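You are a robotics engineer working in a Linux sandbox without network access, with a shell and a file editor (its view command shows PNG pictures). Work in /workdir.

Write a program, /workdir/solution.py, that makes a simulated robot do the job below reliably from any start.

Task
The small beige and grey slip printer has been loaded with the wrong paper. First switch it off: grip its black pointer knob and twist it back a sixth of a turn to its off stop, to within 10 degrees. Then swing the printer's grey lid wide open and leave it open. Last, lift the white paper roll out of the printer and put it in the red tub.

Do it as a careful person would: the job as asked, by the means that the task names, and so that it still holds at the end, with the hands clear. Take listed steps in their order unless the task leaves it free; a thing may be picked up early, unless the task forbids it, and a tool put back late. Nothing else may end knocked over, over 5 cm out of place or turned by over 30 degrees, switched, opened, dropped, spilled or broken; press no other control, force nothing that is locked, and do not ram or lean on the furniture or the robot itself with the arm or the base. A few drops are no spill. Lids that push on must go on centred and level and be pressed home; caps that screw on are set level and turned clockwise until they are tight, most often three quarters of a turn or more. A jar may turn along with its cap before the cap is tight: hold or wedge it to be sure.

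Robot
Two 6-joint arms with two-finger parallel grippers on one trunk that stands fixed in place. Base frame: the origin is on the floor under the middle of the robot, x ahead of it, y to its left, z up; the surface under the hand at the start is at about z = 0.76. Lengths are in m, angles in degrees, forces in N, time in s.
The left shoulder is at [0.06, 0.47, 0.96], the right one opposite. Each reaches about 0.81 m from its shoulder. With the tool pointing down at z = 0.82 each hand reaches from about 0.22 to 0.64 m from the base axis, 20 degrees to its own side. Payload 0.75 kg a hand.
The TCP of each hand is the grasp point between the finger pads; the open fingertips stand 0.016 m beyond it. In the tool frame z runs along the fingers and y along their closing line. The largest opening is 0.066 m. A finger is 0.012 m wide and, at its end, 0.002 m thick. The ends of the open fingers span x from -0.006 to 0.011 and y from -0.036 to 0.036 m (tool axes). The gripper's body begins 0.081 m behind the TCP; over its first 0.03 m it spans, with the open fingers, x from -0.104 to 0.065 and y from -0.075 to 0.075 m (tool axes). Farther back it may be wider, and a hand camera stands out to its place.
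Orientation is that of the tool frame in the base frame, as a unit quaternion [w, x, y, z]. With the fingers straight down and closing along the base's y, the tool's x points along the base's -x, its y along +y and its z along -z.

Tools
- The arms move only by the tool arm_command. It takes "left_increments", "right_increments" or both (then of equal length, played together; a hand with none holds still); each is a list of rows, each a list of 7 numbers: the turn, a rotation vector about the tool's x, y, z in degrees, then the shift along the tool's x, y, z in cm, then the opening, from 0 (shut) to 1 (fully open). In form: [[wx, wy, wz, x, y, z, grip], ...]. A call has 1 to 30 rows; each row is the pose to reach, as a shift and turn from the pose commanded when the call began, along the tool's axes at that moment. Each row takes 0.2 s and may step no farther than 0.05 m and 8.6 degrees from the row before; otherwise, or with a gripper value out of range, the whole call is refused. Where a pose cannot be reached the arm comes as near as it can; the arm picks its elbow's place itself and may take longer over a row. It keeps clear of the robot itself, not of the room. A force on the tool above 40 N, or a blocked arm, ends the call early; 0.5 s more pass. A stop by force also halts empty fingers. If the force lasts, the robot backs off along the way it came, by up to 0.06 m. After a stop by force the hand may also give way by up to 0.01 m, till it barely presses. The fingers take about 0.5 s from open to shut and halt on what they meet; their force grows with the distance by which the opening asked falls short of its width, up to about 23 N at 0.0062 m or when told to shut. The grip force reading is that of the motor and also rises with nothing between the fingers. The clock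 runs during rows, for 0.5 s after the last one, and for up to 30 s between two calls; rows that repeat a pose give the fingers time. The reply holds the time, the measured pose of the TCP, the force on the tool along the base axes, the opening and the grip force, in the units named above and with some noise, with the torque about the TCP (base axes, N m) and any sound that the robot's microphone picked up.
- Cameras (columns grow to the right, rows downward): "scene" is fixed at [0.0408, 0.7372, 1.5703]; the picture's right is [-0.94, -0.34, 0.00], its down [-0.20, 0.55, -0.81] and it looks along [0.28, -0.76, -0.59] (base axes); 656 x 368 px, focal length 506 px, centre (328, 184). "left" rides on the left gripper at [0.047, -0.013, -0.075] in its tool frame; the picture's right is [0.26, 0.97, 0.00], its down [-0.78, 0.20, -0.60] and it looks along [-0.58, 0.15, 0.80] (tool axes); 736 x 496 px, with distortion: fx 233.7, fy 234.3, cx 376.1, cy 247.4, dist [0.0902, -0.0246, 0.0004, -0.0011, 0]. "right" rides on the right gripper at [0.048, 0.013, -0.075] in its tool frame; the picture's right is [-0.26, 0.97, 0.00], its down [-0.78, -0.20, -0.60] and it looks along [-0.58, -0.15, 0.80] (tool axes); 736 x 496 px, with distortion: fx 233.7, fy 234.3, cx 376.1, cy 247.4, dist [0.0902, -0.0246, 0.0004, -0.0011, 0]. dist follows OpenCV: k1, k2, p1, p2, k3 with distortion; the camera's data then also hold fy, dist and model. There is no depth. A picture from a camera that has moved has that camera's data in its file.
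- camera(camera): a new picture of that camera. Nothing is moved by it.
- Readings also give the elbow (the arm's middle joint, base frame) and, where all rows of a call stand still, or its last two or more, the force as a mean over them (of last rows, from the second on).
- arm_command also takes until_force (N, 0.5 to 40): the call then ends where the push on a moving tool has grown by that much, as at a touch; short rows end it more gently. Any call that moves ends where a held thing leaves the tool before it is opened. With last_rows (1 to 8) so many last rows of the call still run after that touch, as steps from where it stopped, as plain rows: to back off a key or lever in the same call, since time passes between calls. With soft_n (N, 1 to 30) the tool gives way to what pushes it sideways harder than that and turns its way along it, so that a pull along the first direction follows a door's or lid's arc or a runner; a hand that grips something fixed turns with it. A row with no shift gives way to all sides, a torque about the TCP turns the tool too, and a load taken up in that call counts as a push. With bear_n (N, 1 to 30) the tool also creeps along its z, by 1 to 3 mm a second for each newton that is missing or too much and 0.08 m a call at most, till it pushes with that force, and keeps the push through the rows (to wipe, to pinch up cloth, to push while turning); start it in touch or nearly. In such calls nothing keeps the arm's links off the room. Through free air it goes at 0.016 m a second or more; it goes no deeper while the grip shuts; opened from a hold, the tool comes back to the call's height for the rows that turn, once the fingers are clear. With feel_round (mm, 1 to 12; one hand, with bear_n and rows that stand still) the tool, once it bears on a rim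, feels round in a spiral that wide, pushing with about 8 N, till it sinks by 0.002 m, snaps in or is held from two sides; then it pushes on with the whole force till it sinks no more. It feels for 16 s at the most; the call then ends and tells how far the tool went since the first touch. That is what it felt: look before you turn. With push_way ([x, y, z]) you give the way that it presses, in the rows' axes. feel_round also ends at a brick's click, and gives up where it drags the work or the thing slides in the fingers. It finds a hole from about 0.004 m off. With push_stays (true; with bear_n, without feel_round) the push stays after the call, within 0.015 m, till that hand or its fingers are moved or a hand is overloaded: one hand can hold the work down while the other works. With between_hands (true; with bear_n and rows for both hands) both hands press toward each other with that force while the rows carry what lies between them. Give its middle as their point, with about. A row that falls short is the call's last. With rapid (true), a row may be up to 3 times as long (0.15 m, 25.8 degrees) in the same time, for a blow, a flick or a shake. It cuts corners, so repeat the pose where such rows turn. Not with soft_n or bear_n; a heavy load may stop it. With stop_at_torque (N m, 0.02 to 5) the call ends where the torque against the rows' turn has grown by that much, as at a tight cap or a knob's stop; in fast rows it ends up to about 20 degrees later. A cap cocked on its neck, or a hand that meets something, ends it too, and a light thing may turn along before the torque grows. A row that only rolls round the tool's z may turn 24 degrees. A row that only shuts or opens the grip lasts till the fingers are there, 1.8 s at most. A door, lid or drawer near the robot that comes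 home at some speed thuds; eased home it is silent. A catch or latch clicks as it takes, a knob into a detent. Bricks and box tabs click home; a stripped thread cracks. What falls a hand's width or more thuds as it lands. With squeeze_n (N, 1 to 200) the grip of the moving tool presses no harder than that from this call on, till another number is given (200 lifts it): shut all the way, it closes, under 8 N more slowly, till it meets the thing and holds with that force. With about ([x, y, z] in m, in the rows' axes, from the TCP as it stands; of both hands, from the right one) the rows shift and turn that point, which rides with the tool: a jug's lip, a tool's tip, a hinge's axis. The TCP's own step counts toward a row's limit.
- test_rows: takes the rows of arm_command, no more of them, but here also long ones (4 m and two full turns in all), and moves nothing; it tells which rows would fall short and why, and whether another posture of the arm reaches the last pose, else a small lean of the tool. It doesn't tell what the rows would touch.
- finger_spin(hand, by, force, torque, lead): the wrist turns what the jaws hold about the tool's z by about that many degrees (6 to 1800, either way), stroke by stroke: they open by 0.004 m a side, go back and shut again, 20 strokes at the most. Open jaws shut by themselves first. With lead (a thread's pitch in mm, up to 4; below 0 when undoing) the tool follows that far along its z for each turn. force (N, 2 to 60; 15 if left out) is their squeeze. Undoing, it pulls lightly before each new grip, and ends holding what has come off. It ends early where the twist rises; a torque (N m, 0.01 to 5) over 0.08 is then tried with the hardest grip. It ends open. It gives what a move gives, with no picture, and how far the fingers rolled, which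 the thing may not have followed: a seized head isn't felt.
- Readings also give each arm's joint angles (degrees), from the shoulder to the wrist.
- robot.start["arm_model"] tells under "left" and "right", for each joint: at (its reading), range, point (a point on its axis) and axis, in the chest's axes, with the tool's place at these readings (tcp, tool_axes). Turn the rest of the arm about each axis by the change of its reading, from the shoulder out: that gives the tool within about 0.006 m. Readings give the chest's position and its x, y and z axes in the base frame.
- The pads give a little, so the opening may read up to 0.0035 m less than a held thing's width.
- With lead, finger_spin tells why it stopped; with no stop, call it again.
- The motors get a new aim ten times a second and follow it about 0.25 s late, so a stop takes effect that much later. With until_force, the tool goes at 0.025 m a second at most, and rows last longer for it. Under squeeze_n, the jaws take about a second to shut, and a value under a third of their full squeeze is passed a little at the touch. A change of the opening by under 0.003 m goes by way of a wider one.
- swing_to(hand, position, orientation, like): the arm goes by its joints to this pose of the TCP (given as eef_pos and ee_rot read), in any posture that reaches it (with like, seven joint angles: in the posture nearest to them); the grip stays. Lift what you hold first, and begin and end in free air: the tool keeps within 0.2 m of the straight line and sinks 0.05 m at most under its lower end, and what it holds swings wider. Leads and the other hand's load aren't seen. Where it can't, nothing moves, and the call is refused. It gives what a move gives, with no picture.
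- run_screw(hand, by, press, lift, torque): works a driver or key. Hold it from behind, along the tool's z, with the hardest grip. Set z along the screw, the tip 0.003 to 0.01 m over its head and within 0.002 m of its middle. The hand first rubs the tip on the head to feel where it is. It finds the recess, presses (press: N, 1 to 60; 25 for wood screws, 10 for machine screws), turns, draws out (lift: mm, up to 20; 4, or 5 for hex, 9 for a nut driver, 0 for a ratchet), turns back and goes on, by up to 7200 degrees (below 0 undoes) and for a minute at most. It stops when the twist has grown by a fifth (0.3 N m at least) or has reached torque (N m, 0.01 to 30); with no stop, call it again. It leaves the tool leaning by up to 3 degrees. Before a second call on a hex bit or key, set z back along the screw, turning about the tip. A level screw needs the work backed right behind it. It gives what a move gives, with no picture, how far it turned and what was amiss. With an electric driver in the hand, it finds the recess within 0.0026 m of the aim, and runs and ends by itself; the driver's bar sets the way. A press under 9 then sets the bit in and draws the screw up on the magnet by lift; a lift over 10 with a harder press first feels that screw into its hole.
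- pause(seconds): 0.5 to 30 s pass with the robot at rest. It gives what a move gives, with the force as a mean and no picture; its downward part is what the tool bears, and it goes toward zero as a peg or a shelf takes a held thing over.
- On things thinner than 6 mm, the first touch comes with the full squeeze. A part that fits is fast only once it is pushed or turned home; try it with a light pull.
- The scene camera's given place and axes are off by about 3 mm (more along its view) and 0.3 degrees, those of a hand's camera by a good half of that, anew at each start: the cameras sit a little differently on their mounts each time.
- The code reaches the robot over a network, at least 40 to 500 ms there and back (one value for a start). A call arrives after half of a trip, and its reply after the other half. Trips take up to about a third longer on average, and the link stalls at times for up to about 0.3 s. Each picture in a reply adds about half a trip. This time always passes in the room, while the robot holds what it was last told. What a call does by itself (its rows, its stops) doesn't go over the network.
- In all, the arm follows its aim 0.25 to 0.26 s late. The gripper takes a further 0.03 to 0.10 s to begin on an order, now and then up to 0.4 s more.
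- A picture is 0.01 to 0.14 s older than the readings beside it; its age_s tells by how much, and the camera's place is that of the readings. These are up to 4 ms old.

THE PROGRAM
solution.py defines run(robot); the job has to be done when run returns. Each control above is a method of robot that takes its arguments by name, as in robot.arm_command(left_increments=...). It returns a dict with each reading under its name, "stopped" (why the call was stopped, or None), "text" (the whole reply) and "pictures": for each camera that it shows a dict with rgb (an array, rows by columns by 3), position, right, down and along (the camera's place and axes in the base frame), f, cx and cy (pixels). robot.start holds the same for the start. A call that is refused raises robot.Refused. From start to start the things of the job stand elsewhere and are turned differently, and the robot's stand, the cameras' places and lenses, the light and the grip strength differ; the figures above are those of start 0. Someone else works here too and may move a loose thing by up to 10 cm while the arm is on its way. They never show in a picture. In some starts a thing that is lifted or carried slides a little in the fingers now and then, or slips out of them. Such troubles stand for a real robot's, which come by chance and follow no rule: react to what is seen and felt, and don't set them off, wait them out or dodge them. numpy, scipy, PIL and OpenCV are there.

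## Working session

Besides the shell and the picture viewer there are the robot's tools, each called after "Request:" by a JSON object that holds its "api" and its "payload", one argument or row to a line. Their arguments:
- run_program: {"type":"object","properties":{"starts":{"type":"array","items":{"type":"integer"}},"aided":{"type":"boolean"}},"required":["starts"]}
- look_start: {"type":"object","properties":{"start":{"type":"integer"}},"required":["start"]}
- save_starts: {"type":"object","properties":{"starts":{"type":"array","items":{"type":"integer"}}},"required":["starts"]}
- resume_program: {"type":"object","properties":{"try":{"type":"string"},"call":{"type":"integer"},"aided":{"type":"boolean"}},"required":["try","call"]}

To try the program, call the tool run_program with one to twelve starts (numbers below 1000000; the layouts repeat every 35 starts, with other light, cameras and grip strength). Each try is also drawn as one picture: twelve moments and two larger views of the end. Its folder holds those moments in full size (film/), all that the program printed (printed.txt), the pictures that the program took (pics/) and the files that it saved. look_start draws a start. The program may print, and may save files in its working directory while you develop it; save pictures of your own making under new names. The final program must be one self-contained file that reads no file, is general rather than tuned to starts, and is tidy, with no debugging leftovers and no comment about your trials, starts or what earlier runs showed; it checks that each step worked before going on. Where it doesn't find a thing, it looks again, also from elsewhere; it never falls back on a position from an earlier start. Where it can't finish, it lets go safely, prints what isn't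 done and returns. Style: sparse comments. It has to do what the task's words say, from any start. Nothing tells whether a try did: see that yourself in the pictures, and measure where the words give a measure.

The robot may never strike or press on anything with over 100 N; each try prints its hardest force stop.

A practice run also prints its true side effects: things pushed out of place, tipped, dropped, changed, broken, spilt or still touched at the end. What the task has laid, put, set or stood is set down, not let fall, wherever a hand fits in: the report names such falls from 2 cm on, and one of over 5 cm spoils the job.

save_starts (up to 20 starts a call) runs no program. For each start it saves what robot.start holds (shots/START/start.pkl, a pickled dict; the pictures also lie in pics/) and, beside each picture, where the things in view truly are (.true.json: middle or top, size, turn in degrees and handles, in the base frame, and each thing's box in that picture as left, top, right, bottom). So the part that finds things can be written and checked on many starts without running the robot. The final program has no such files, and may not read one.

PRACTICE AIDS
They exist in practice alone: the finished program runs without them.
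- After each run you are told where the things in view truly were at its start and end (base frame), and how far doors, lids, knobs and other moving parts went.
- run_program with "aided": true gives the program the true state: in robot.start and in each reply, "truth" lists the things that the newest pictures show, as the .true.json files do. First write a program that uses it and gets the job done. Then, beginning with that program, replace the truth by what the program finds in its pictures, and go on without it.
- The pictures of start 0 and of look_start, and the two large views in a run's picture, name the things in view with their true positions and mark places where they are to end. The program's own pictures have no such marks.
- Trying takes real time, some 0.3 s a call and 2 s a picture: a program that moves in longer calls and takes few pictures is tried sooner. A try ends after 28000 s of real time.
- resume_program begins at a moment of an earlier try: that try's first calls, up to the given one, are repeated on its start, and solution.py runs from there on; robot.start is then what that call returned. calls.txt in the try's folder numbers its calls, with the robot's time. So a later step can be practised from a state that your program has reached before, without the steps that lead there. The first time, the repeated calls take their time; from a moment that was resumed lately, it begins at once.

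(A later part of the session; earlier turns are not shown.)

Request:
{"api": "run_program", "payload": {
  "starts": [200,201,202,203,204,205,206,207,208,209,210,211]
}}

```text
start 200: the program crashed; ended at 30 s after 21 calls; force stops 0; side effects: none; picture: runs/038_start200/film.png
truly, at the start (base frame, m): printer power switch middle [0.35, -0.02, 0.851], turned to 60.0 degrees (shut 0.0, open 60.0); printer lid middle [0.446, -0.05, 0.845], turned to -0.0 degrees (shut 0.0, open 100.0); paper roll middle [0.43, -0.05, 0.806], turned -90.0 degrees; rejects tub top [0.273, -0.255, 0.763], turned 92.0 degrees; print key middle [0.35, -0.08, 0.844], slid to -0.0 (shut 0.0, open 0.002); slip printer middle [0.373, -0.05, 0.803], turned -90.0 degrees; rejects tub middle [0.273, -0.255, 0.785], turned 92.0 degrees; slip printer plug middle [0.543, 0.135, 0.845], turned -90.0 degrees; barcode reader plug middle [0.543, 0.235, 0.845], turned -90.0 degrees; slip printer cord middle [0.509, 0.08, 0.772]; dust flap middle [0.485, -0.518, 0.955], turned to 89.3 degrees (shut 0.0, open 150.0); battery carton middle [0.377, -0.572, 0.954], turned -90.0 degrees; dust flap middle [0.496, -0.52, 0.935], turned to 77.0 degrees (shut 0.0, open 150.0); battery carton middle [0.39, -0.575, 0.934], turned -88.0 degrees; box of warranty cards middle [0.66, 0.0, 1.32], turned -84.0 degrees
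truly, at the end (base frame, m): printer power switch middle [0.35, -0.02, 0.851], turned to -0.0 degrees (shut 0.0, open 60.0); printer lid middle [0.445, -0.05, 0.845], turned to -0.0 degrees (shut 0.0, open 100.0); paper roll middle [0.429, -0.05, 0.806], turned -90.0 degrees; rejects tub top [0.273, -0.255, 0.763], turned 92.0 degrees; print key middle [0.35, -0.08, 0.844], slid to -0.0 (shut 0.0, open 0.002); slip printer middle [0.372, -0.05, 0.803], turned -90.0 degrees; slip printer cord middle [0.509, 0.081, 0.772]; slip printer plug middle [0.543, 0.135, 0.845], turned -90.0 degrees; rejects tub middle [0.273, -0.255, 0.785], turned 92.0 degrees; barcode reader plug middle [0.543, 0.235, 0.845], turned -90.0 degrees; barcode reader cord middle [0.504, 0.316, 0.773]
truly, parts that move: printer power switch turns from 0 (shut) to 60 (open) degrees: 60 at the start, -0 to 60 on the way, -0 at the end; printer lid turns from 0 (shut) to 100 (open) degrees: -0 at the start, -0 to -0 on the way, -0 at the end; print key slides from 0 (shut) to 2 (open) mm: -0 at the start, -0 to -0 on the way, -0 at the end; dust flap turns from 0 (shut) to 150 (open) degrees: 89.3 at the start, 89.3 to 89.3 on the way, 89.3 at the end; dust flap turns from 0 (shut) to 150 (open) degrees: 77 at the start, 77 to 77 on the way, 77 at the end
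Traceback (most recent call last):
  File "solution.py", line 944, in run
    while steps and job.achieve(*steps[0][1:]):
                    ~~~~~~~~~~~^^^^^^^^^^^^^^^
  File "solution.py", line 928, in achieve
    done = self.attempt(is_done)
  File "solution.py", line 920, in attempt
    return action()
  File "solution.py", line 746, in lid_is_open
    self.lid = lid_angle(self.look_from(point, 0, 10), self.printer)
                         ~~~~~~~~~~~~~~^^^^^^^^^^^^^^
  File "solution.py", line 689, in look_from
    goal = self.on_printer(point, yaw, pitch)
  File "solution.py", line 662, in on_printer
    return self.arm.eased(self.printer @ hand(point, yaw, pitch)) @ pose(p=[0, 0, depth])
           ~~~~~~~~~~~~~~~~~~~~~~~~~~~~~~~~~~~~~~~~~~~~~~~~~~~~~~~^~~~~~~~~~~~~~~~~~~~~~~
ValueError: matmul: Input operand 0 does not have enough dimensions (has 0, gufunc core with signature (n?,k),(k,m?)->(n?,m?) requires 1)

start 201: the program crashed; ended at 5 s after 3 calls; force stops 0; side effects: none; picture: runs/038_start201/film.png
truly, at the start (base frame, m): printer power switch middle [0.4, -0.07, 0.851], turned to 60.0 degrees (shut 0.0, open 60.0); printer lid middle [0.496, -0.1, 0.845], turned to -0.0 degrees (shut 0.0, open 100.0); paper roll middle [0.48, -0.1, 0.806], turned -90.0 degrees; rejects tub top [0.446, -0.265, 0.763], turned 122.0 degrees; print key middle [0.4, -0.13, 0.844], slid to -0.0 (shut 0.0, open 0.002); slip printer middle [0.422, -0.1, 0.803], turned -90.0 degrees; rejects tub middle [0.446, -0.265, 0.785], turned 122.0 degrees; slip printer plug middle [0.593, 0.085, 0.845], turned -90.0 degrees; barcode reader plug middle [0.593, 0.185, 0.845], turned -90.0 degrees; slip printer cord middle [0.559, 0.03, 0.772]
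truly, at the end (base frame, m): printer power switch middle [0.4, -0.07, 0.851], turned to 60.0 degrees (shut 0.0, open 60.0); printer lid middle [0.496, -0.1, 0.845], turned to -0.0 degrees (shut 0.0, open 100.0); paper roll middle [0.48, -0.1, 0.806], turned -90.0 degrees; rejects tub top [0.446, -0.265, 0.763], turned 122.0 degrees; print key middle [0.4, -0.13, 0.844], slid to -0.0 (shut 0.0, open 0.002); slip printer middle [0.422, -0.1, 0.803], turned -90.0 degrees; rejects tub middle [0.446, -0.265, 0.785], turned 122.0 degrees
truly, parts that move: printer power switch turns from 0 (shut) to 60 (open) degrees: 60 at the start, 60 to 60 on the way, 60 at the end; printer lid turns from 0 (shut) to 100 (open) degrees: -0 at the start, -0 to -0 on the way, -0 at the end; print key slides from 0 (shut) to 2 (open) mm: -0 at the start, -0 to -0 on the way, -0 at the end
Traceback (most recent call last):
  File "solution.py", line 944, in run
    while steps and job.achieve(*steps[0][1:]):
                    ~~~~~~~~~~~^^^^^^^^^^^^^^^
  File "solution.py", line 928, in achieve
    done = self.attempt(is_done)
  File "solution.py", line 920, in attempt
    return action()
  File "solution.py", line 718, in knob_is_off
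    self.knob = pointer_angle(self.look_from(point), self.printer)
                              ~~~~~~~~~~~~~~^^^^^^^
  File "solution.py", line 688, in look_from
    self.locate_printer()
    ~~~~~~~~~~~~~~~~~~~^^
  File "solution.py", line 677, in locate_printer
    self.arm.reach(self.on_printer([-0.03, 0, 0.13], 0, 5))
                   ~~~~~~~~~~~~~~~^^^^^^^^^^^^^^^^^^^^^^^^
  File "solution.py", line 662, in on_printer
    return self.arm.eased(self.printer @ hand(point, yaw, pitch)) @ pose(p=[0, 0, depth])
           ~~~~~~~~~~~~~~~~~~~~~~~~~~~~~~~~~~~~~~~~~~~~~~~~~~~~~~~^~~~~~~~~~~~~~~~~~~~~~~
ValueError: matmul: Input operand 0 does not have enough dimensions (has 0, gufunc core with signature (n?,k),(k,m?)->(n?,m?) requires 1)

start 202: the program crashed; ended at 4 s after 3 calls; force stops 0; side effects: none; picture: runs/038_start202/film.png
truly, at the start (base frame, m): printer power switch middle [0.35, -0.07, 0.851], turned to 60.0 degrees (shut 0.0, open 60.0); printer lid middle [0.446, -0.1, 0.845], turned to -0.0 degrees (shut 0.0, open 100.0); paper roll middle [0.43, -0.1, 0.806], turned -90.0 degrees; rejects tub top [0.353, -0.381, 0.763], turned 63.0 degrees; dust flap middle [0.485, -0.568, 0.955], turned to 89.3 degrees (shut 0.0, open 150.0); dust flap middle [0.496, -0.57, 0.935], turned to 77.0 degrees (shut 0.0, open 150.0); battery carton middle [0.377, -0.622, 0.954], turned -90.0 degrees; print key middle [0.35, -0.13, 0.844], slid to -0.0 (shut 0.0, open 0.002); battery carton middle [0.39, -0.625, 0.934], turned -88.0 degrees; carton lid middle [0.486, -0.621, 0.946], turned to 81.9 degrees (shut 0.0, open 175.0); tuck tongue middle [0.501, -0.621, 0.95], turned to 75.4 degrees (shut -20.0, open 90.0); dust flap middle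 [0.502, -0.59, 0.894], turned to 83.3 degrees (shut 0.0, open 150.0); rejects tub middle [0.353, -0.381, 0.785], turned 63.0 degrees; carton lid middle [0.499, -0.621, 0.925], turned to 84.3 degrees (shut 0.0, open 175.0); tuck tongue middle [0.514, -0.621, 0.928], turned to 78.8 degrees (shut -20.0, open 90.0); battery carton middle [0.385, -0.641, 0.913], turned -90.0 degrees
truly, at the end (base frame, m): printer power switch middle [0.35, -0.07, 0.851], turned to 60.0 degrees (shut 0.0, open 60.0); printer lid middle [0.446, -0.1, 0.845], turned to -0.0 degrees (shut 0.0, open 100.0); paper roll middle [0.43, -0.1, 0.806], turned -90.0 degrees; rejects tub top [0.353, -0.381, 0.763], turned 63.0 degrees; dust flap middle [0.485, -0.568, 0.955], turned to 89.3 degrees (shut 0.0, open 150.0); dust flap middle [0.496, -0.57, 0.935], turned to 77.0 degrees (shut 0.0, open 150.0); battery carton middle [0.377, -0.622, 0.954], turned -90.0 degrees; battery carton middle [0.39, -0.625, 0.934], turned -88.0 degrees; carton lid middle [0.486, -0.621, 0.946], turned to 81.9 degrees (shut 0.0, open 175.0); tuck tongue middle [0.501, -0.621, 0.95], turned to 75.4 degrees (shut -20.0, open 90.0); dust flap middle [0.502, -0.59, 0.894], turned to 83.3 degrees (shut 0.0, open 150.0); rejects tub middle [0.353, -0.381, 0.785], turned 63.0 degrees; carton lid middle [0.499, -0.621, 0.925], turned to 84.3 degrees (shut 0.0, open 175.0); tuck tongue middle [0.514, -0.621, 0.928], turned to 78.8 degrees (shut -20.0, open 90.0); battery carton middle [0.385, -0.641, 0.913], turned -90.0 degrees; battery carton middle [0.388, -0.629, 0.893], turned -97.0 degrees
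truly, parts that move: printer power switch turns from 0 (shut) to 60 (open) degrees: 60 at the start, 60 to 60 on the way, 60 at the end; printer lid turns from 0 (shut) to 100 (open) degrees: -0 at the start, -0 to -0 on the way, -0 at the end; dust flap turns from 0 (shut) to 150 (open) degrees: 89.3 at the start, 89.3 to 89.3 on the way, 89.3 at the end; dust flap turns from 0 (shut) to 150 (open) degrees: 77 at the start, 77 to 77 on the way, 77 at the end; print key slides from 0 (shut) to 2 (open) mm: -0 at the start, -0 to -0 on the way, -0 at the end; carton lid turns from 0 (shut) to 175 (open) degrees: 81.9 at the start, 81.9 to 81.9 on the way, 81.9 at the end; tuck tongue turns from -20 (shut) to 90 (open) degrees: 75.4 at the start, 75.4 to 75.4 on the way, 75.4 at the end; dust flap turns from 0 (shut) to 150 (open) degrees: 83.3 at the start, 83.3 to 83.3 on the way, 83.3 at the end
Traceback (most recent call last):
  File "solution.py", line 944, in run
    while steps and job.achieve(*steps[0][1:]):
                    ~~~~~~~~~~~^^^^^^^^^^^^^^^
  File "solution.py", line 928, in achieve
    done = self.attempt(is_done)
  File "solution.py", line 920, in attempt
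    return action()
  File "solution.py", line 718, in knob_is_off
    self.knob = pointer_angle(self.look_from(point), self.printer)
                              ~~~~~~~~~~~~~~^^^^^^^
  File "solution.py", line 688, in look_from
    self.locate_printer()
    ~~~~~~~~~~~~~~~~~~~^^
  File "solution.py", line 677, in locate_printer
    self.arm.reach(self.on_printer([-0.03, 0, 0.13], 0, 5))
                   ~~~~~~~~~~~~~~~^^^^^^^^^^^^^^^^^^^^^^^^
  File "solution.py", line 662, in on_printer
    return self.arm.eased(self.printer @ hand(point, yaw, pitch)) @ pose(p=[0, 0, depth])
           ~~~~~~~~~~~~~~~~~~~~~~~~~~~~~~~~~~~~~~~~~~~~~~~~~~~~~~~^~~~~~~~~~~~~~~~~~~~~~~
ValueError: matmul: Input operand 0 does not have enough dimensions (has 0, gufunc core with signature (n?,k),(k,m?)->(n?,m?) requires 1)

start 203: the program crashed; ended at 1 s after 2 calls; force stops 0; side effects: none; picture: runs/038_start203/film.png
truly, at the start (base frame, m): printer power switch middle [0.35, -0.12, 0.851], turned to 60.0 degrees (shut 0.0, open 60.0); printer lid middle [0.446, -0.15, 0.845], turned to -0.0 degrees (shut 0.0, open 100.0); paper roll middle [0.43, -0.15, 0.806], turned -90.0 degrees; rejects tub top [0.414, -0.333, 0.763], turned 90.0 degrees; dust flap middle [0.485, -0.618, 0.955], turned to 89.3 degrees (shut 0.0, open 150.0); rejects tub middle [0.414, -0.333, 0.785], turned 90.0 degrees; dust flap middle [0.496, -0.62, 0.935], turned to 77.0 degrees (shut 0.0, open 150.0); print key middle [0.35, -0.18, 0.844], slid to -0.0 (shut 0.0, open 0.002); battery carton middle [0.377, -0.672, 0.954], turned -90.0 degrees; carton lid middle [0.486, -0.672, 0.946], turned to 81.9 degrees (shut 0.0, open 175.0); battery carton middle [0.39, -0.675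, 0.934], turned -88.0 degrees; tuck tongue middle [0.5, -0.671, 0.95], turned to 75.4 degrees (shut -20.0, open 90.0); dust flap middle [0.502, -0.64, 0.894], turned to 83.3 degrees (shut 0.0, open 150.0); carton lid middle [0.499, -0.671, 0.925], turned to 84.3 degrees (shut 0.0, open 175.0); slip printer middle [0.372, -0.15, 0.803], turned -90.0 degrees; dust flap middle [0.508, -0.645, 0.873], turned to 79.2 degrees (shut 0.0, open 150.0)
truly, at the end (base frame, m): printer power switch middle [0.35, -0.12, 0.851], turned to 60.0 degrees (shut 0.0, open 60.0); printer lid middle [0.446, -0.15, 0.845], turned to -0.0 degrees (shut 0.0, open 100.0); paper roll middle [0.43, -0.15, 0.806], turned -90.0 degrees; rejects tub top [0.414, -0.333, 0.763], turned 90.0 degrees; dust flap middle [0.485, -0.618, 0.955], turned to 89.3 degrees (shut 0.0, open 150.0); rejects tub middle [0.414, -0.333, 0.785], turned 90.0 degrees; dust flap middle [0.496, -0.62, 0.935], turned to 77.0 degrees (shut 0.0, open 150.0); print key middle [0.35, -0.18, 0.844], slid to -0.0 (shut 0.0, open 0.002); battery carton middle [0.377, -0.672, 0.954], turned -90.0 degrees; carton lid middle [0.486, -0.672, 0.946], turned to 81.9 degrees (shut 0.0, open 175.0); battery carton middle [0.39, -0.675, 0.934], turned -88.0 degrees; dust flap middle [0.502, -0.64, 0.894], turned to 83.3 degrees (shut 0.0, open 150.0); tuck tongue middle [0.5, -0.671, 0.95], turned to 75.4 degrees (shut -20.0, open 90.0); carton lid middle [0.499, -0.671, 0.925], turned to 84.3 degrees (shut 0.0, open 175.0); slip printer middle [0.372, -0.15, 0.803], turned -90.0 degrees; dust flap middle [0.508, -0.645, 0.873], turned to 79.2 degrees (shut 0.0, open 150.0)
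truly, parts that move: printer power switch turns from 0 (shut) to 60 (open) degrees: 60 at the start, 60 to 60 on the way, 60 at the end; printer lid turns from 0 (shut) to 100 (open) degrees: -0 at the start, -0 to -0 on the way, -0 at the end; dust flap turns from 0 (shut) to 150 (open) degrees: 89.3 at the start, 89.3 to 89.3 on the way, 89.3 at the end; dust flap turns from 0 (shut) to 150 (open) degrees: 77 at the start, 77 to 77 on the way, 77 at the end; print key slides from 0 (shut) to 2 (open) mm: -0 at the start, -0 to -0 on the way, -0 at the end; carton lid turns from 0 (shut) to 175 (open) degrees: 81.9 at the start, 81.9 to 81.9 on the way, 81.9 at the end; tuck tongue turns from -20 (shut) to 90 (open) degrees: 75.4 at the start, 75.4 to 75.4 on the way, 75.4 at the end; dust flap turns from 0 (shut) to 150 (open) degrees: 83.3 at the start, 83.3 to 83.3 on the way, 83.3 at the end
Traceback (most recent call last):
  File "solution.py", line 944, in run
    while steps and job.achieve(*steps[0][1:]):
                    ~~~~~~~~~~~^^^^^^^^^^^^^^^
  File "solution.py", line 928, in achieve
    done = self.attempt(is_done)
  File "solution.py", line 920, in attempt
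    return action()
  File "solution.py", line 718, in knob_is_off
    self.knob = pointer_angle(self.look_from(point), self.printer)
                              ~~~~~~~~~~~~~~^^^^^^^
  File "solution.py", line 688, in look_from
    self.locate_printer()
    ~~~~~~~~~~~~~~~~~~~^^
  File "solution.py", line 677, in locate_printer
    self.arm.reach(self.on_printer([-0.03, 0, 0.13], 0, 5))
                   ~~~~~~~~~~~~~~~^^^^^^^^^^^^^^^^^^^^^^^^
  File "solution.py", line 662, in on_printer
    return self.arm.eased(self.printer @ hand(point, yaw, pitch)) @ pose(p=[0, 0, depth])
           ~~~~~~~~~~~~~~~~~~~~~~~~~~~~~~~~~~~~~~~~~~~~~~~~~~~~~~~^~~~~~~~~~~~~~~~~~~~~~~
ValueError: matmul: Input operand 0 does not have enough dimensions (has 0, gufunc core with signature (n?,k),(k,m?)->(n?,m?) requires 1)

start 204: the program crashed; ended at 1 s after 2 calls; force stops 0; side effects: none; picture: runs/038_start204/film.png
truly, at the start (base frame, m): printer power switch middle [0.35, -0.12, 0.851], turned to 60.0 degrees (shut 0.0, open 60.0); printer lid middle [0.446, -0.15, 0.845], turned to -0.0 degrees (shut 0.0, open 100.0); paper roll middle [0.43, -0.15, 0.806], turned -90.0 degrees; rejects tub top [0.448, -0.32, 0.763], turned 112.0 degrees; print key middle [0.35, -0.18, 0.844], slid to -0.0 (shut 0.0, open 0.002); slip printer middle [0.373, -0.15, 0.803], turned -90.0 degrees; box of anti-static bags middle [0.67, 0.3, 1.325], turned -82.0 degrees; rejects tub middle [0.448, -0.32, 0.785], turned 112.0 degrees; box of warranty cards middle [0.66, -0.1, 1.32], turned -84.0 degrees; battery carton middle [0.377, -0.672, 0.954], turned -90.0 degrees
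truly, at the end (base frame, m): printer power switch middle [0.35, -0.12, 0.851], turned to 60.0 degrees (shut 0.0, open 60.0); printer lid middle [0.446, -0.15, 0.845], turned to -0.0 degrees (shut 0.0, open 100.0); paper roll middle [0.43, -0.15, 0.806], turned -90.0 degrees; rejects tub top [0.448, -0.32, 0.763], turned 112.0 degrees; print key middle [0.35, -0.18, 0.844], slid to -0.0 (shut 0.0, open 0.002); slip printer middle [0.373, -0.15, 0.803], turned -90.0 degrees; box of anti-static bags middle [0.67, 0.3, 1.325], turned -82.0 degrees; rejects tub middle [0.448, -0.32, 0.785], turned 112.0 degrees; box of warranty cards middle [0.66, -0.1, 1.32], turned -84.0 degrees; battery carton middle [0.377, -0.672, 0.954], turned -90.0 degrees
truly, parts that move: printer power switch turns from 0 (shut) to 60 (open) degrees: 60 at the start, 60 to 60 on the way, 60 at the end; printer lid turns from 0 (shut) to 100 (open) degrees: -0 at the start, -0 to -0 on the way, -0 at the end; print key slides from 0 (shut) to 2 (open) mm: -0 at the start, -0 to -0 on the way, -0 at the end
Traceback (most recent call last):
  File "solution.py", line 944, in run
    while steps and job.achieve(*steps[0][1:]):
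                    ~~~~~~~~~~~^^^^^^^^^^^^^^^
  File "solution.py", line 928, in achieve
    done = self.attempt(is_done)
  File "solution.py", line 920, in attempt
    return action()
  File "solution.py", line 718, in knob_is_off
    self.knob = pointer_angle(self.look_from(point), self.printer)
                              ~~~~~~~~~~~~~~^^^^^^^
  File "solution.py", line 688, in look_from
    self.locate_printer()
    ~~~~~~~~~~~~~~~~~~~^^
  File "solution.py", line 677, in locate_printer
    self.arm.reach(self.on_printer([-0.03, 0, 0.13], 0, 5))
                   ~~~~~~~~~~~~~~~^^^^^^^^^^^^^^^^^^^^^^^^
  File "solution.py", line 662, in on_printer
    return self.arm.eased(self.printer @ hand(point, yaw, pitch)) @ pose(p=[0, 0, depth])
           ~~~~~~~~~~~~~~~~~~~~~~~~~~~~~~~~~~~~~~~~~~~~~~~~~~~~~~~^~~~~~~~~~~~~~~~~~~~~~~
ValueError: matmul: Input operand 0 does not have enough dimensions (has 0, gufunc core with signature (n?,k),(k,m?)->(n?,m?) requires 1)

start 205: the program crashed; ended at 5 s after 3 calls; force stops 0; side effects: none; picture: runs/038_start205/film.png
truly, at the start (base frame, m): printer power switch middle [0.35, -0.02, 0.851], turned to 60.0 degrees (shut 0.0, open 60.0); printer lid middle [0.446, -0.05, 0.845], turned to -0.0 degrees (shut 0.0, open 100.0); paper roll middle [0.43, -0.05, 0.806], turned -90.0 degrees; rejects tub top [0.375, -0.298, 0.763], turned 91.0 degrees; print key middle [0.35, -0.08, 0.844], slid to -0.0 (shut 0.0, open 0.002); slip printer middle [0.372, -0.05, 0.803], turned -90.0 degrees; slip printer plug middle [0.543, 0.135, 0.845], turned -90.0 degrees; rejects tub middle [0.375, -0.298, 0.785], turned 91.0 degrees; barcode reader plug middle [0.543, 0.235, 0.845], turned -90.0 degrees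; slip printer cord middle [0.509, 0.08, 0.772]; dust flap middle [0.485, -0.518, 0.955], turned to 89.3 degrees (shut 0.0, open 150.0); dust flap middle [0.496, -0.52, 0.935], turned to 77.0 degrees (shut 0.0, open 150.0); battery carton middle [0.377, -0.572, 0.954], turned -90.0 degrees; battery carton middle [0.39, -0.575, 0.934], turned -88.0 degrees; box of warranty cards middle [0.66, 0.0, 1.32], turned -84.0 degrees; barcode reader cord middle [0.504, 0.316, 0.773]
truly, at the end (base frame, m): printer power switch middle [0.35, -0.02, 0.851], turned to 60.0 degrees (shut 0.0, open 60.0); printer lid middle [0.446, -0.05, 0.845], turned to -0.0 degrees (shut 0.0, open 100.0); paper roll middle [0.43, -0.05, 0.806], turned -90.0 degrees; rejects tub top [0.375, -0.298, 0.763], turned 91.0 degrees; print key middle [0.35, -0.08, 0.844], slid to -0.0 (shut 0.0, open 0.002); slip printer middle [0.372, -0.05, 0.803], turned -90.0 degrees; rejects tub middle [0.375, -0.298, 0.785], turned 91.0 degrees; dust flap middle [0.485, -0.518, 0.955], turned to 89.3 degrees (shut 0.0, open 150.0); dust flap middle [0.496, -0.52, 0.935], turned to 77.0 degrees (shut 0.0, open 150.0); battery carton middle [0.377, -0.572, 0.954], turned -90.0 degrees; barcode reader plug middle [0.543, 0.235, 0.845], turned -90.0 degrees; battery carton middle [0.39, -0.575, 0.934], turned -88.0 degrees; box of warranty cards middle [0.66, 0.0, 1.32], turned -84.0 degrees
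truly, parts that move: printer power switch turns from 0 (shut) to 60 (open) degrees: 60 at the start, 60 to 60 on the way, 60 at the end; printer lid turns from 0 (shut) to 100 (open) degrees: -0 at the start, -0 to -0 on the way, -0 at the end; print key slides from 0 (shut) to 2 (open) mm: -0 at the start, -0 to -0 on the way, -0 at the end; dust flap turns from 0 (shut) to 150 (open) degrees: 89.3 at the start, 89.3 to 89.3 on the way, 89.3 at the end; dust flap turns from 0 (shut) to 150 (open) degrees: 77 at the start, 77 to 77 on the way, 77 at the end
Traceback (most recent call last):
  File "solution.py", line 944, in run
    while steps and job.achieve(*steps[0][1:]):
                    ~~~~~~~~~~~^^^^^^^^^^^^^^^
  File "solution.py", line 928, in achieve
    done = self.attempt(is_done)
  File "solution.py", line 920, in attempt
    return action()
  File "solution.py", line 718, in knob_is_off
    self.knob = pointer_angle(self.look_from(point), self.printer)
                              ~~~~~~~~~~~~~~^^^^^^^
  File "solution.py", line 688, in look_from
    self.locate_printer()
    ~~~~~~~~~~~~~~~~~~~^^
  File "solution.py", line 677, in locate_printer
    self.arm.reach(self.on_printer([-0.03, 0, 0.13], 0, 5))
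                   ~~~~~~~~~~~~~~~^^^^^^^^^^^^^^^^^^^^^^^^
  File "solution.py", line 662, in on_printer
    return self.arm.eased(self.printer @ hand(point, yaw, pitch)) @ pose(p=[0, 0, depth])
           ~~~~~~~~~~~~~~~~~~~~~~~~~~~~~~~~~~~~~~~~~~~~~~~~~~~~~~~^~~~~~~~~~~~~~~~~~~~~~~
ValueError: matmul: Input operand 0 does not have enough dimensions (has 0, gufunc core with signature (n?,k),(k,m?)->(n?,m?) requires 1)

start 206: the program crashed; ended at 5 s after 3 calls; force stops 0; side effects: none; picture: runs/038_start206/film.png
truly, at the start (base frame, m): printer power switch middle [0.35, -0.07, 0.851], turned to 60.0 degrees (shut 0.0, open 60.0); printer lid middle [0.446, -0.1, 0.845], turned to -0.0 degrees (shut 0.0, open 100.0); paper roll middle [0.43, -0.1, 0.806], turned -90.0 degrees; rejects tub top [0.34, -0.325, 0.763], turned 138.0 degrees; print key middle [0.35, -0.13, 0.844], slid to -0.0 (shut 0.0, open 0.002); rejects tub middle [0.34, -0.325, 0.785], turned 138.0 degrees; dust flap middle [0.485, -0.568, 0.955], turned to 89.3 degrees (shut 0.0, open 150.0); slip printer middle [0.372, -0.1, 0.803], turned -90.0 degrees; dust flap middle [0.496, -0.57, 0.935], turned to 77.0 degrees (shut 0.0, open 150.0); slip printer plug middle [0.543, 0.085, 0.845], turned -90.0 degrees; battery carton middle [0.377, -0.622, 0.954], turned -90.0 degrees; battery carton middle [0.39, -0.625, 0.934], turned -88.0 degrees; carton lid middle [0.486, -0.622, 0.946], turned to 81.9 degrees (shut 0.0, open 175.0); dust flap middle [0.502, -0.59, 0.894], turned to 83.3 degrees (shut 0.0, open 150.0); tuck tongue middle [0.5, -0.621, 0.95], turned to 75.4 degrees (shut -20.0, open 90.0); carton lid middle [0.499, -0.621, 0.925], turned to 84.3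 degrees (shut 0.0, open 175.0)
truly, at the end (base frame, m): printer power switch middle [0.35, -0.07, 0.851], turned to 60.0 degrees (shut 0.0, open 60.0); printer lid middle [0.446, -0.1, 0.845], turned to -0.0 degrees (shut 0.0, open 100.0); paper roll middle [0.43, -0.1, 0.806], turned -90.0 degrees; rejects tub top [0.34, -0.325, 0.763], turned 138.0 degrees; print key middle [0.35, -0.13, 0.844], slid to -0.0 (shut 0.0, open 0.002); rejects tub middle [0.34, -0.325, 0.785], turned 138.0 degrees; dust flap middle [0.485, -0.568, 0.955], turned to 89.3 degrees (shut 0.0, open 150.0); dust flap middle [0.496, -0.57, 0.935], turned to 77.0 degrees (shut 0.0, open 150.0); battery carton middle [0.377, -0.622, 0.954], turned -90.0 degrees; slip printer middle [0.372, -0.1, 0.803], turned -90.0 degrees; battery carton middle [0.39, -0.625, 0.934], turned -88.0 degrees; carton lid middle [0.486, -0.622, 0.946], turned to 81.9 degrees (shut 0.0, open 175.0); dust flap middle [0.502, -0.59, 0.894], turned to 83.3 degrees (shut 0.0, open 150.0); tuck tongue middle [0.5, -0.621, 0.95], turned to 75.4 degrees (shut -20.0, open 90.0); carton lid middle [0.499, -0.621, 0.925], turned to 84.3 degrees (shut 0.0, open 175.0); tuck tongue middle [0.514, -0.621, 0.928], turned to 78.8 degrees (shut -20.0, open 90.0)
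truly, parts that move: printer power switch turns from 0 (shut) to 60 (open) degrees: 60 at the start, 60 to 60 on the way, 60 at the end; printer lid turns from 0 (shut) to 100 (open) degrees: -0 at the start, -0 to -0 on the way, -0 at the end; print key slides from 0 (shut) to 2 (open) mm: -0 at the start, -0 to -0 on the way, -0 at the end; dust flap turns from 0 (shut) to 150 (open) degrees: 89.3 at the start, 89.3 to 89.3 on the way, 89.3 at the end; dust flap turns from 0 (shut) to 150 (open) degrees: 77 at the start, 77 to 77 on the way, 77 at the end; carton lid turns from 0 (shut) to 175 (open) degrees: 81.9 at the start, 81.9 to 81.9 on the way, 81.9 at the end; dust flap turns from 0 (shut) to 150 (open) degrees: 83.3 at the start, 83.3 to 83.3 on the way, 83.3 at the end; tuck tongue turns from -20 (shut) to 90 (open) degrees: 75.4 at the start, 75.4 to 75.4 on the way, 75.4 at the end
Traceback (most recent call last):
  File "solution.py", line 944, in run
    while steps and job.achieve(*steps[0][1:]):
                    ~~~~~~~~~~~^^^^^^^^^^^^^^^
  File "solution.py", line 928, in achieve
    done = self.attempt(is_done)
  File "solution.py", line 920, in attempt
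    return action()
  File "solution.py", line 718, in knob_is_off
    self.knob = pointer_angle(self.look_from(point), self.printer)
                              ~~~~~~~~~~~~~~^^^^^^^
  File "solution.py", line 688, in look_from
    self.locate_printer()
    ~~~~~~~~~~~~~~~~~~~^^
  File "solution.py", line 677, in locate_printer
    self.arm.reach(self.on_printer([-0.03, 0, 0.13], 0, 5))
                   ~~~~~~~~~~~~~~~^^^^^^^^^^^^^^^^^^^^^^^^
  File "solution.py", line 662, in on_printer
    return self.arm.eased(self.printer @ hand(point, yaw, pitch)) @ pose(p=[0, 0, depth])
           ~~~~~~~~~~~~~~~~~~~~~~~~~~~~~~~~~~~~~~~~~~~~~~~~~~~~~~~^~~~~~~~~~~~~~~~~~~~~~~
ValueError: matmul: Input operand 0 does not have enough dimensions (has 0, gufunc core with signature (n?,k),(k,m?)->(n?,m?) requires 1)

start 207: the program crashed; ended at 2 s after 2 calls; force stops 0; side effects: none; picture: runs/038_start207/film.png
truly, at the start (base frame, m): printer power switch middle [0.35, -0.07, 0.851], turned to 60.0 degrees (shut 0.0, open 60.0); printer lid middle [0.446, -0.1, 0.845], turned to -0.0 degrees (shut 0.0, open 100.0); paper roll middle [0.43, -0.1, 0.806], turned -90.0 degrees; rejects tub top [0.393, -0.36, 0.763], turned -77.0 degrees; dust flap middle [0.485, -0.568, 0.955], turned to 89.3 degrees (shut 0.0, open 150.0); battery carton middle [0.377, -0.622, 0.954], turned -90.0 degrees; carton lid middle [0.486, -0.622, 0.946], turned to 81.9 degrees (shut 0.0, open 175.0); tuck tongue middle [0.5, -0.621, 0.95], turned to 75.4 degrees (shut -20.0, open 90.0); battery carton middle [0.39, -0.625, 0.934], turned -88.0 degrees; dust flap middle [0.502, -0.59, 0.894], turned to 83.3 degrees (shut 0.0, open 150.0); dust flap middle [0.508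, -0.595, 0.873], turned to 79.2 degrees (shut 0.0, open 150.0); rejects tub middle [0.393, -0.36, 0.785], turned -77.0 degrees; battery carton middle [0.385, -0.641, 0.913], turned -90.0 degrees; battery carton middle [0.388, -0.629, 0.893], turned -97.0 degrees; dust flap middle [0.485, -0.673, 0.955], turned to 77.2 degrees (shut 0.0, open 150.0); dust flap middle [0.506, -0.596, 0.853], turned to 88.7 degrees (shut 0.0, open 150.0)
truly, at the end (base frame, m): printer power switch middle [0.35, -0.07, 0.851], turned to 60.0 degrees (shut 0.0, open 60.0); printer lid middle [0.446, -0.1, 0.845], turned to -0.0 degrees (shut 0.0, open 100.0); paper roll middle [0.43, -0.1, 0.806], turned -90.0 degrees; rejects tub top [0.393, -0.36, 0.763], turned -77.0 degrees; dust flap middle [0.485, -0.568, 0.955], turned to 89.3 degrees (shut 0.0, open 150.0); battery carton middle [0.377, -0.622, 0.954], turned -90.0 degrees; carton lid middle [0.486, -0.622, 0.946], turned to 81.9 degrees (shut 0.0, open 175.0); tuck tongue middle [0.5, -0.621, 0.95], turned to 75.4 degrees (shut -20.0, open 90.0); battery carton middle [0.39, -0.625, 0.934], turned -88.0 degrees; dust flap middle [0.502, -0.59, 0.894], turned to 83.3 degrees (shut 0.0, open 150.0); dust flap middle [0.508, -0.595, 0.873], turned to 79.2 degrees (shut 0.0, open 150.0); rejects tub middle [0.393, -0.36, 0.785], turned -77.0 degrees; battery carton middle [0.385, -0.641, 0.913], turned -90.0 degrees; battery carton middle [0.388, -0.629, 0.893], turned -97.0 degrees; dust flap middle [0.485, -0.673, 0.955], turned to 77.2 degrees (shut 0.0, open 150.0); dust flap middle [0.506, -0.596, 0.853], turned to 88.7 degrees (shut 0.0, open 150.0)
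truly, parts that move: printer power switch turns from 0 (shut) to 60 (open) degrees: 60 at the start, 60 to 60 on the way, 60 at the end; printer lid turns from 0 (shut) to 100 (open) degrees: -0 at the start, -0 to -0 on the way, -0 at the end; dust flap turns from 0 (shut) to 150 (open) degrees: 89.3 at the start, 89.3 to 89.3 on the way, 89.3 at the end; carton lid turns from 0 (shut) to 175 (open) degrees: 81.9 at the start, 81.9 to 81.9 on the way, 81.9 at the end; tuck tongue turns from -20 (shut) to 90 (open) degrees: 75.4 at the start, 75.4 to 75.4 on the way, 75.4 at the end; dust flap turns from 0 (shut) to 150 (open) degrees: 83.3 at the start, 83.3 to 83.3 on the way, 83.3 at the end; dust flap turns from 0 (shut) to 150 (open) degrees: 79.2 at the start, 79.2 to 79.2 on the way, 79.2 at the end; dust flap turns from 0 (shut) to 150 (open) degrees: 77.2 at the start, 77.2 to 77.2 on the way, 77.2 at the end
Traceback (most recent call last):
  File "solution.py", line 944, in run
    while steps and job.achieve(*steps[0][1:]):
                    ~~~~~~~~~~~^^^^^^^^^^^^^^^
  File "solution.py", line 928, in achieve
    done = self.attempt(is_done)
  File "solution.py", line 920, in attempt
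    return action()
  File "solution.py", line 718, in knob_is_off
    self.knob = pointer_angle(self.look_from(point), self.printer)
                              ~~~~~~~~~~~~~~^^^^^^^
  File "solution.py", line 688, in look_from
    self.locate_printer()
    ~~~~~~~~~~~~~~~~~~~^^
  File "solution.py", line 677, in locate_printer
    self.arm.reach(self.on_printer([-0.03, 0, 0.13], 0, 5))
                   ~~~~~~~~~~~~~~~^^^^^^^^^^^^^^^^^^^^^^^^
  File "solution.py", line 662, in on_printer
    return self.arm.eased(self.printer @ hand(point, yaw, pitch)) @ pose(p=[0, 0, depth])
           ~~~~~~~~~~~~~~~~~~~~~~~~~~~~~~~~~~~~~~~~~~~~~~~~~~~~~~~^~~~~~~~~~~~~~~~~~~~~~~
ValueError: matmul: Input operand 0 does not have enough dimensions (has 0, gufunc core with signature (n?,k),(k,m?)->(n?,m?) requires 1)

start 208: the program crashed; ended at 4 s after 3 calls; force stops 0; side effects: none; picture: runs/038_start208/film.png
truly, at the start (base frame, m): printer power switch middle [0.4, -0.07, 0.851], turned to 60.0 degrees (shut 0.0, open 60.0); printer lid middle [0.496, -0.1, 0.845], turned to -0.0 degrees (shut 0.0, open 100.0); paper roll middle [0.48, -0.1, 0.806], turned -90.0 degrees; rejects tub top [0.372, -0.323, 0.763], turned 56.0 degrees; print key middle [0.4, -0.13, 0.844], slid to -0.0 (shut 0.0, open 0.002); slip printer middle [0.423, -0.1, 0.803], turned -90.0 degrees; rejects tub middle [0.372, -0.323, 0.785], turned 56.0 degrees; battery carton middle [0.427, -0.622, 0.954], turned -90.0 degrees; battery carton middle [0.44, -0.625, 0.934], turned -88.0 degrees; slip printer plug middle [0.593, 0.085, 0.845], turned -90.0 degrees; battery carton middle [0.435, -0.641, 0.913], turned -90.0 degrees; battery carton middle [0.438, -0.629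, 0.893], turned -97.0 degrees; barcode reader plug middle [0.593, 0.185, 0.845], turned -90.0 degrees; carton lid middle [0.536, -0.621, 0.946], turned to 81.9 degrees (shut 0.0, open 175.0); tuck tongue middle [0.551, -0.621, 0.95], turned to 75.4 degrees (shut -20.0, open 90.0); slip printer cord middle [0.559, 0.03, 0.772]
truly, at the end (base frame, m): printer power switch middle [0.4, -0.07, 0.851], turned to 60.0 degrees (shut 0.0, open 60.0); printer lid middle [0.496, -0.1, 0.845], turned to -0.0 degrees (shut 0.0, open 100.0); paper roll middle [0.48, -0.1, 0.806], turned -90.0 degrees; rejects tub top [0.372, -0.323, 0.763], turned 56.0 degrees; rejects tub middle [0.372, -0.323, 0.785], turned 56.0 degrees; print key middle [0.4, -0.13, 0.844], slid to -0.0 (shut 0.0, open 0.002); battery carton middle [0.427, -0.622, 0.954], turned -90.0 degrees; battery carton middle [0.44, -0.625, 0.934], turned -88.0 degrees; battery carton middle [0.435, -0.641, 0.913], turned -90.0 degrees; battery carton middle [0.438, -0.629, 0.893], turned -97.0 degrees; carton lid middle [0.536, -0.621, 0.946], turned to 81.9 degrees (shut 0.0, open 175.0); tuck tongue middle [0.551, -0.621, 0.95], turned to 75.4 degrees (shut -20.0, open 90.0); battery carton middle [0.442, -0.625, 0.872], turned -101.0 degrees; slip printer middle [0.423, -0.1, 0.803], turned -90.0 degrees; battery carton middle [0.437, -0.62, 0.852], turned -105.0 degrees; battery carton middle [0.464, -0.613, 0.831], turned -106.0 degrees
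truly, parts that move: printer power switch turns from 0 (shut) to 60 (open) degrees: 60 at the start, 60 to 60 on the way, 60 at the end; printer lid turns from 0 (shut) to 100 (open) degrees: -0 at the start, -0 to -0 on the way, -0 at the end; print key slides from 0 (shut) to 2 (open) mm: -0 at the start, -0 to -0 on the way, -0 at the end; carton lid turns from 0 (shut) to 175 (open) degrees: 81.9 at the start, 81.9 to 81.9 on the way, 81.9 at the end; tuck tongue turns from -20 (shut) to 90 (open) degrees: 75.4 at the start, 75.4 to 75.4 on the way, 75.4 at the end
Traceback (most recent call last):
  File "solution.py", line 944, in run
    while steps and job.achieve(*steps[0][1:]):
                    ~~~~~~~~~~~^^^^^^^^^^^^^^^
  File "solution.py", line 928, in achieve
    done = self.attempt(is_done)
  File "solution.py", line 920, in attempt
    return action()
  File "solution.py", line 718, in knob_is_off
    self.knob = pointer_angle(self.look_from(point), self.printer)
                              ~~~~~~~~~~~~~~^^^^^^^
  File "solution.py", line 688, in look_from
    self.locate_printer()
    ~~~~~~~~~~~~~~~~~~~^^
  File "solution.py", line 677, in locate_printer
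    self.arm.reach(self.on_printer([-0.03, 0, 0.13], 0, 5))
                   ~~~~~~~~~~~~~~~^^^^^^^^^^^^^^^^^^^^^^^^
  File "solution.py", line 662, in on_printer
    return self.arm.eased(self.printer @ hand(point, yaw, pitch)) @ pose(p=[0, 0, depth])
           ~~~~~~~~~~~~~~~~~~~~~~~~~~~~~~~~~~~~~~~~~~~~~~~~~~~~~~~^~~~~~~~~~~~~~~~~~~~~~~
ValueError: matmul: Input operand 0 does not have enough dimensions (has 0, gufunc core with signature (n?,k),(k,m?)->(n?,m?) requires 1)

start 209: the program crashed; ended at 4 s after 3 calls; force stops 0; side effects: none; picture: runs/038_start209/film.png
truly, at the start (base frame, m): printer power switch middle [0.35, -0.02, 0.851], turned to 60.0 degrees (shut 0.0, open 60.0); printer lid middle [0.446, -0.05, 0.845], turned to -0.0 degrees (shut 0.0, open 100.0); paper roll middle [0.43, -0.05, 0.806], turned -90.0 degrees; rejects tub top [0.372, -0.25, 0.763], turned 152.0 degrees; print key middle [0.35, -0.08, 0.844], slid to -0.0 (shut 0.0, open 0.002); rejects tub middle [0.372, -0.25, 0.785], turned 152.0 degrees; slip printer middle [0.373, -0.05, 0.803], turned -90.0 degrees; battery carton middle [0.377, -0.572, 0.954], turned -90.0 degrees; slip printer plug middle [0.543, 0.135, 0.845], turned -90.0 degrees; battery carton middle [0.39, -0.575, 0.934], turned -88.0 degrees; barcode reader plug middle [0.543, 0.235, 0.845], turned -90.0 degrees; carton lid middle [0.486, -0.571, 0.946], turned to 81.9 degrees (shut 0.0, open 175.0); tuck tongue middle [0.501, -0.571, 0.95], turned to 75.4 degrees (shut -20.0, open 90.0); battery carton middle [0.388, -0.579, 0.893], turned -97.0 degrees; slip printer cord middle [0.509, 0.08, 0.772]; battery carton middle [0.385, -0.591, 0.913], turned -90.0 degrees
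truly, at the end (base frame, m): printer power switch middle [0.35, -0.02, 0.851], turned to 60.0 degrees (shut 0.0, open 60.0); printer lid middle [0.446, -0.05, 0.845], turned to -0.0 degrees (shut 0.0, open 100.0); paper roll middle [0.43, -0.05, 0.806], turned -90.0 degrees; rejects tub top [0.372, -0.25, 0.763], turned 152.0 degrees; print key middle [0.35, -0.08, 0.844], slid to -0.0 (shut 0.0, open 0.002); rejects tub middle [0.372, -0.25, 0.785], turned 152.0 degrees; slip printer middle [0.373, -0.05, 0.803], turned -90.0 degrees; battery carton middle [0.377, -0.572, 0.954], turned -90.0 degrees; battery carton middle [0.39, -0.575, 0.934], turned -88.0 degrees; carton lid middle [0.486, -0.571, 0.946], turned to 81.9 degrees (shut 0.0, open 175.0); tuck tongue middle [0.501, -0.571, 0.95], turned to 75.4 degrees (shut -20.0, open 90.0); battery carton middle [0.388, -0.579, 0.893], turned -97.0 degrees; battery carton middle [0.385, -0.591, 0.913], turned -90.0 degrees; battery carton middle [0.392, -0.575, 0.872], turned -101.0 degrees; tuck tongue middle [0.514, -0.571, 0.928], turned to 78.8 degrees (shut -20.0, open 90.0); battery carton middle [0.387, -0.57, 0.852], turned -105.0 degrees
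truly, parts that move: printer power switch turns from 0 (shut) to 60 (open) degrees: 60 at the start, 60 to 60 on the way, 60 at the end; printer lid turns from 0 (shut) to 100 (open) degrees: -0 at the start, -0 to -0 on the way, -0 at the end; print key slides from 0 (shut) to 2 (open) mm: -0 at the start, -0 to -0 on the way, -0 at the end; carton lid turns from 0 (shut) to 175 (open) degrees: 81.9 at the start, 81.9 to 81.9 on the way, 81.9 at the end; tuck tongue turns from -20 (shut) to 90 (open) degrees: 75.4 at the start, 75.4 to 75.4 on the way, 75.4 at the end; tuck tongue turns from -20 (shut) to 90 (open) degrees: 75.4 at the start, 75.4 to 75.4 on the way, 75.4 at the end; tuck tongue turns from -20 (shut) to 90 (open) degrees: 78.8 at the start, 78.8 to 78.8 on the way, 78.8 at the end
Traceback (most recent call last):
  File "solution.py", line 944, in run
    while steps and job.achieve(*steps[0][1:]):
                    ~~~~~~~~~~~^^^^^^^^^^^^^^^
  File "solution.py", line 928, in achieve
    done = self.attempt(is_done)
  File "solution.py", line 920, in attempt
    return action()
  File "solution.py", line 718, in knob_is_off
    self.knob = pointer_angle(self.look_from(point), self.printer)
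                              ~~~~~~~~~~~~~~^^^^^^^
  File "solution.py", line 688, in look_from
    self.locate_printer()
    ~~~~~~~~~~~~~~~~~~~^^
  File "solution.py", line 677, in locate_printer
    self.arm.reach(self.on_printer([-0.03, 0, 0.13], 0, 5))
                   ~~~~~~~~~~~~~~~^^^^^^^^^^^^^^^^^^^^^^^^
  File "solution.py", line 662, in on_printer
    return self.arm.eased(self.printer @ hand(point, yaw, pitch)) @ pose(p=[0, 0, depth])
           ~~~~~~~~~~~~~~~~~~~~~~~~~~~~~~~~~~~~~~~~~~~~~~~~~~~~~~~^~~~~~~~~~~~~~~~~~~~~~~
ValueError: matmul: Input operand 0 does not have enough dimensions (has 0, gufunc core with signature (n?,k),(k,m?)->(n?,m?) requires 1)

start 210: the program crashed; ended at 1 s after 2 calls; force stops 0; side effects: none; picture: runs/038_start210/film.png
truly, at the start (base frame, m): printer power switch middle [0.35, -0.12, 0.851], turned to 60.0 degrees (shut 0.0, open 60.0); printer lid middle [0.446, -0.15, 0.845], turned to -0.0 degrees (shut 0.0, open 100.0); paper roll middle [0.43, -0.15, 0.806], turned -90.0 degrees; rejects tub top [0.291, -0.382, 0.763], turned 43.0 degrees; print key middle [0.35, -0.18, 0.844], slid to -0.0 (shut 0.0, open 0.002); rejects tub middle [0.291, -0.382, 0.785], turned 43.0 degrees; battery carton middle [0.377, -0.672, 0.954], turned -90.0 degrees; slip printer middle [0.373, -0.15, 0.803], turned -90.0 degrees; battery carton middle [0.39, -0.675, 0.934], turned -88.0 degrees; battery carton middle [0.385, -0.691, 0.913], turned -90.0 degrees; battery carton middle [0.388, -0.679, 0.893], turned -97.0 degrees; tuck tongue middle [0.501, -0.671, 0.95], turned to 75.4 degrees (shut -20.0, open 90.0); battery carton middle [0.392, -0.675, 0.872], turned -101.0 degrees; battery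 carton middle [0.387, -0.67, 0.852], turned -105.0 degrees; barcode reader cord middle [0.504, 0.216, 0.773]; battery carton middle [0.414, -0.663, 0.831], turned -106.0 degrees
truly, at the end (base frame, m): printer power switch middle [0.35, -0.12, 0.851], turned to 60.0 degrees (shut 0.0, open 60.0); printer lid middle [0.446, -0.15, 0.845], turned to -0.0 degrees (shut 0.0, open 100.0); paper roll middle [0.43, -0.15, 0.806], turned -90.0 degrees; rejects tub top [0.291, -0.382, 0.763], turned 43.0 degrees; print key middle [0.35, -0.18, 0.844], slid to -0.0 (shut 0.0, open 0.002); rejects tub middle [0.291, -0.382, 0.785], turned 43.0 degrees; battery carton middle [0.377, -0.672, 0.954], turned -90.0 degrees; slip printer middle [0.373, -0.15, 0.803], turned -90.0 degrees; battery carton middle [0.39, -0.675, 0.934], turned -88.0 degrees; battery carton middle [0.385, -0.691, 0.913], turned -90.0 degrees; battery carton middle [0.388, -0.679, 0.893], turned -97.0 degrees; tuck tongue middle [0.501, -0.671, 0.95], turned to 75.4 degrees (shut -20.0, open 90.0); battery carton middle [0.392, -0.675, 0.872], turned -101.0 degrees; battery carton middle [0.387, -0.67, 0.852], turned -105.0 degrees; barcode reader cord middle [0.504, 0.216, 0.773]; battery carton middle [0.414, -0.663, 0.831], turned -106.0 degrees
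truly, parts that move: printer power switch turns from 0 (shut) to 60 (open) degrees: 60 at the start, 60 to 60 on the way, 60 at the end; printer lid turns from 0 (shut) to 100 (open) degrees: -0 at the start, -0 to -0 on the way, -0 at the end; print key slides from 0 (shut) to 2 (open) mm: -0 at the start, -0 to -0 on the way, -0 at the end; tuck tongue turns from -20 (shut) to 90 (open) degrees: 75.4 at the start, 75.4 to 75.4 on the way, 75.4 at the end
Traceback (most recent call last):
  File "solution.py", line 944, in run
    while steps and job.achieve(*steps[0][1:]):
                    ~~~~~~~~~~~^^^^^^^^^^^^^^^
  File "solution.py", line 928, in achieve
    done = self.attempt(is_done)
  File "solution.py", line 920, in attempt
    return action()
  File "solution.py", line 718, in knob_is_off
    self.knob = pointer_angle(self.look_from(point), self.printer)
                              ~~~~~~~~~~~~~~^^^^^^^
  File "solution.py", line 688, in look_from
    self.locate_printer()
    ~~~~~~~~~~~~~~~~~~~^^
  File "solution.py", line 677, in locate_printer
    self.arm.reach(self.on_printer([-0.03, 0, 0.13], 0, 5))
                   ~~~~~~~~~~~~~~~^^^^^^^^^^^^^^^^^^^^^^^^
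  File "solution.py", line 662, in on_printer
    return self.arm.eased(self.printer @ hand(point, yaw, pitch)) @ pose(p=[0, 0, depth])
           ~~~~~~~~~~~~~~~~~~~~~~~~~~~~~~~~~~~~~~~~~~~~~~~~~~~~~~~^~~~~~~~~~~~~~~~~~~~~~~
ValueError: matmul: Input operand 0 does not have enough dimensions (has 0, gufunc core with signature (n?,k),(k,m?)->(n?,m?) requires 1)

start 211: the program crashed; ended at 4 s after 3 calls; force stops 0; side effects: none; picture: runs/038_start211/film.png
truly, at the start (base frame, m): printer power switch middle [0.35, -0.07, 0.851], turned to 60.0 degrees (shut 0.0, open 60.0); printer lid middle [0.446, -0.1, 0.845], turned to -0.0 degrees (shut 0.0, open 100.0); paper roll middle [0.43, -0.1, 0.806], turned -90.0 degrees; rejects tub top [0.312, -0.356, 0.763], turned 165.0 degrees; print key middle [0.35, -0.13, 0.844], slid to -0.0 (shut 0.0, open 0.002); slip printer middle [0.373, -0.1, 0.803], turned -90.0 degrees; rejects tub middle [0.312, -0.356, 0.785], turned 165.0 degrees; slip printer plug middle [0.543, 0.085, 0.845], turned -90.0 degrees; slip printer cord middle [0.509, 0.03, 0.772]; dust flap middle [0.485, -0.568, 0.955], turned to 89.3 degrees (shut 0.0, open 150.0); barcode reader plug middle [0.543, 0.185, 0.845], turned -90.0 degrees; dust flap middle [0.496, -0.57, 0.935], turned to 77.0 degrees (shut 0.0, open 150.0); battery carton middle [0.377, -0.622, 0.954], turned -90.0 degrees; battery carton middle [0.39, -0.625, 0.934], turned -88.0 degrees; dust flap middle [0.502, -0.59, 0.894], turned to 83.3 degrees (shut 0.0, open 150.0); carton lid middle [0.486, -0.621, 0.946], turned to 81.9 degrees (shut 0.0, open 175.0)
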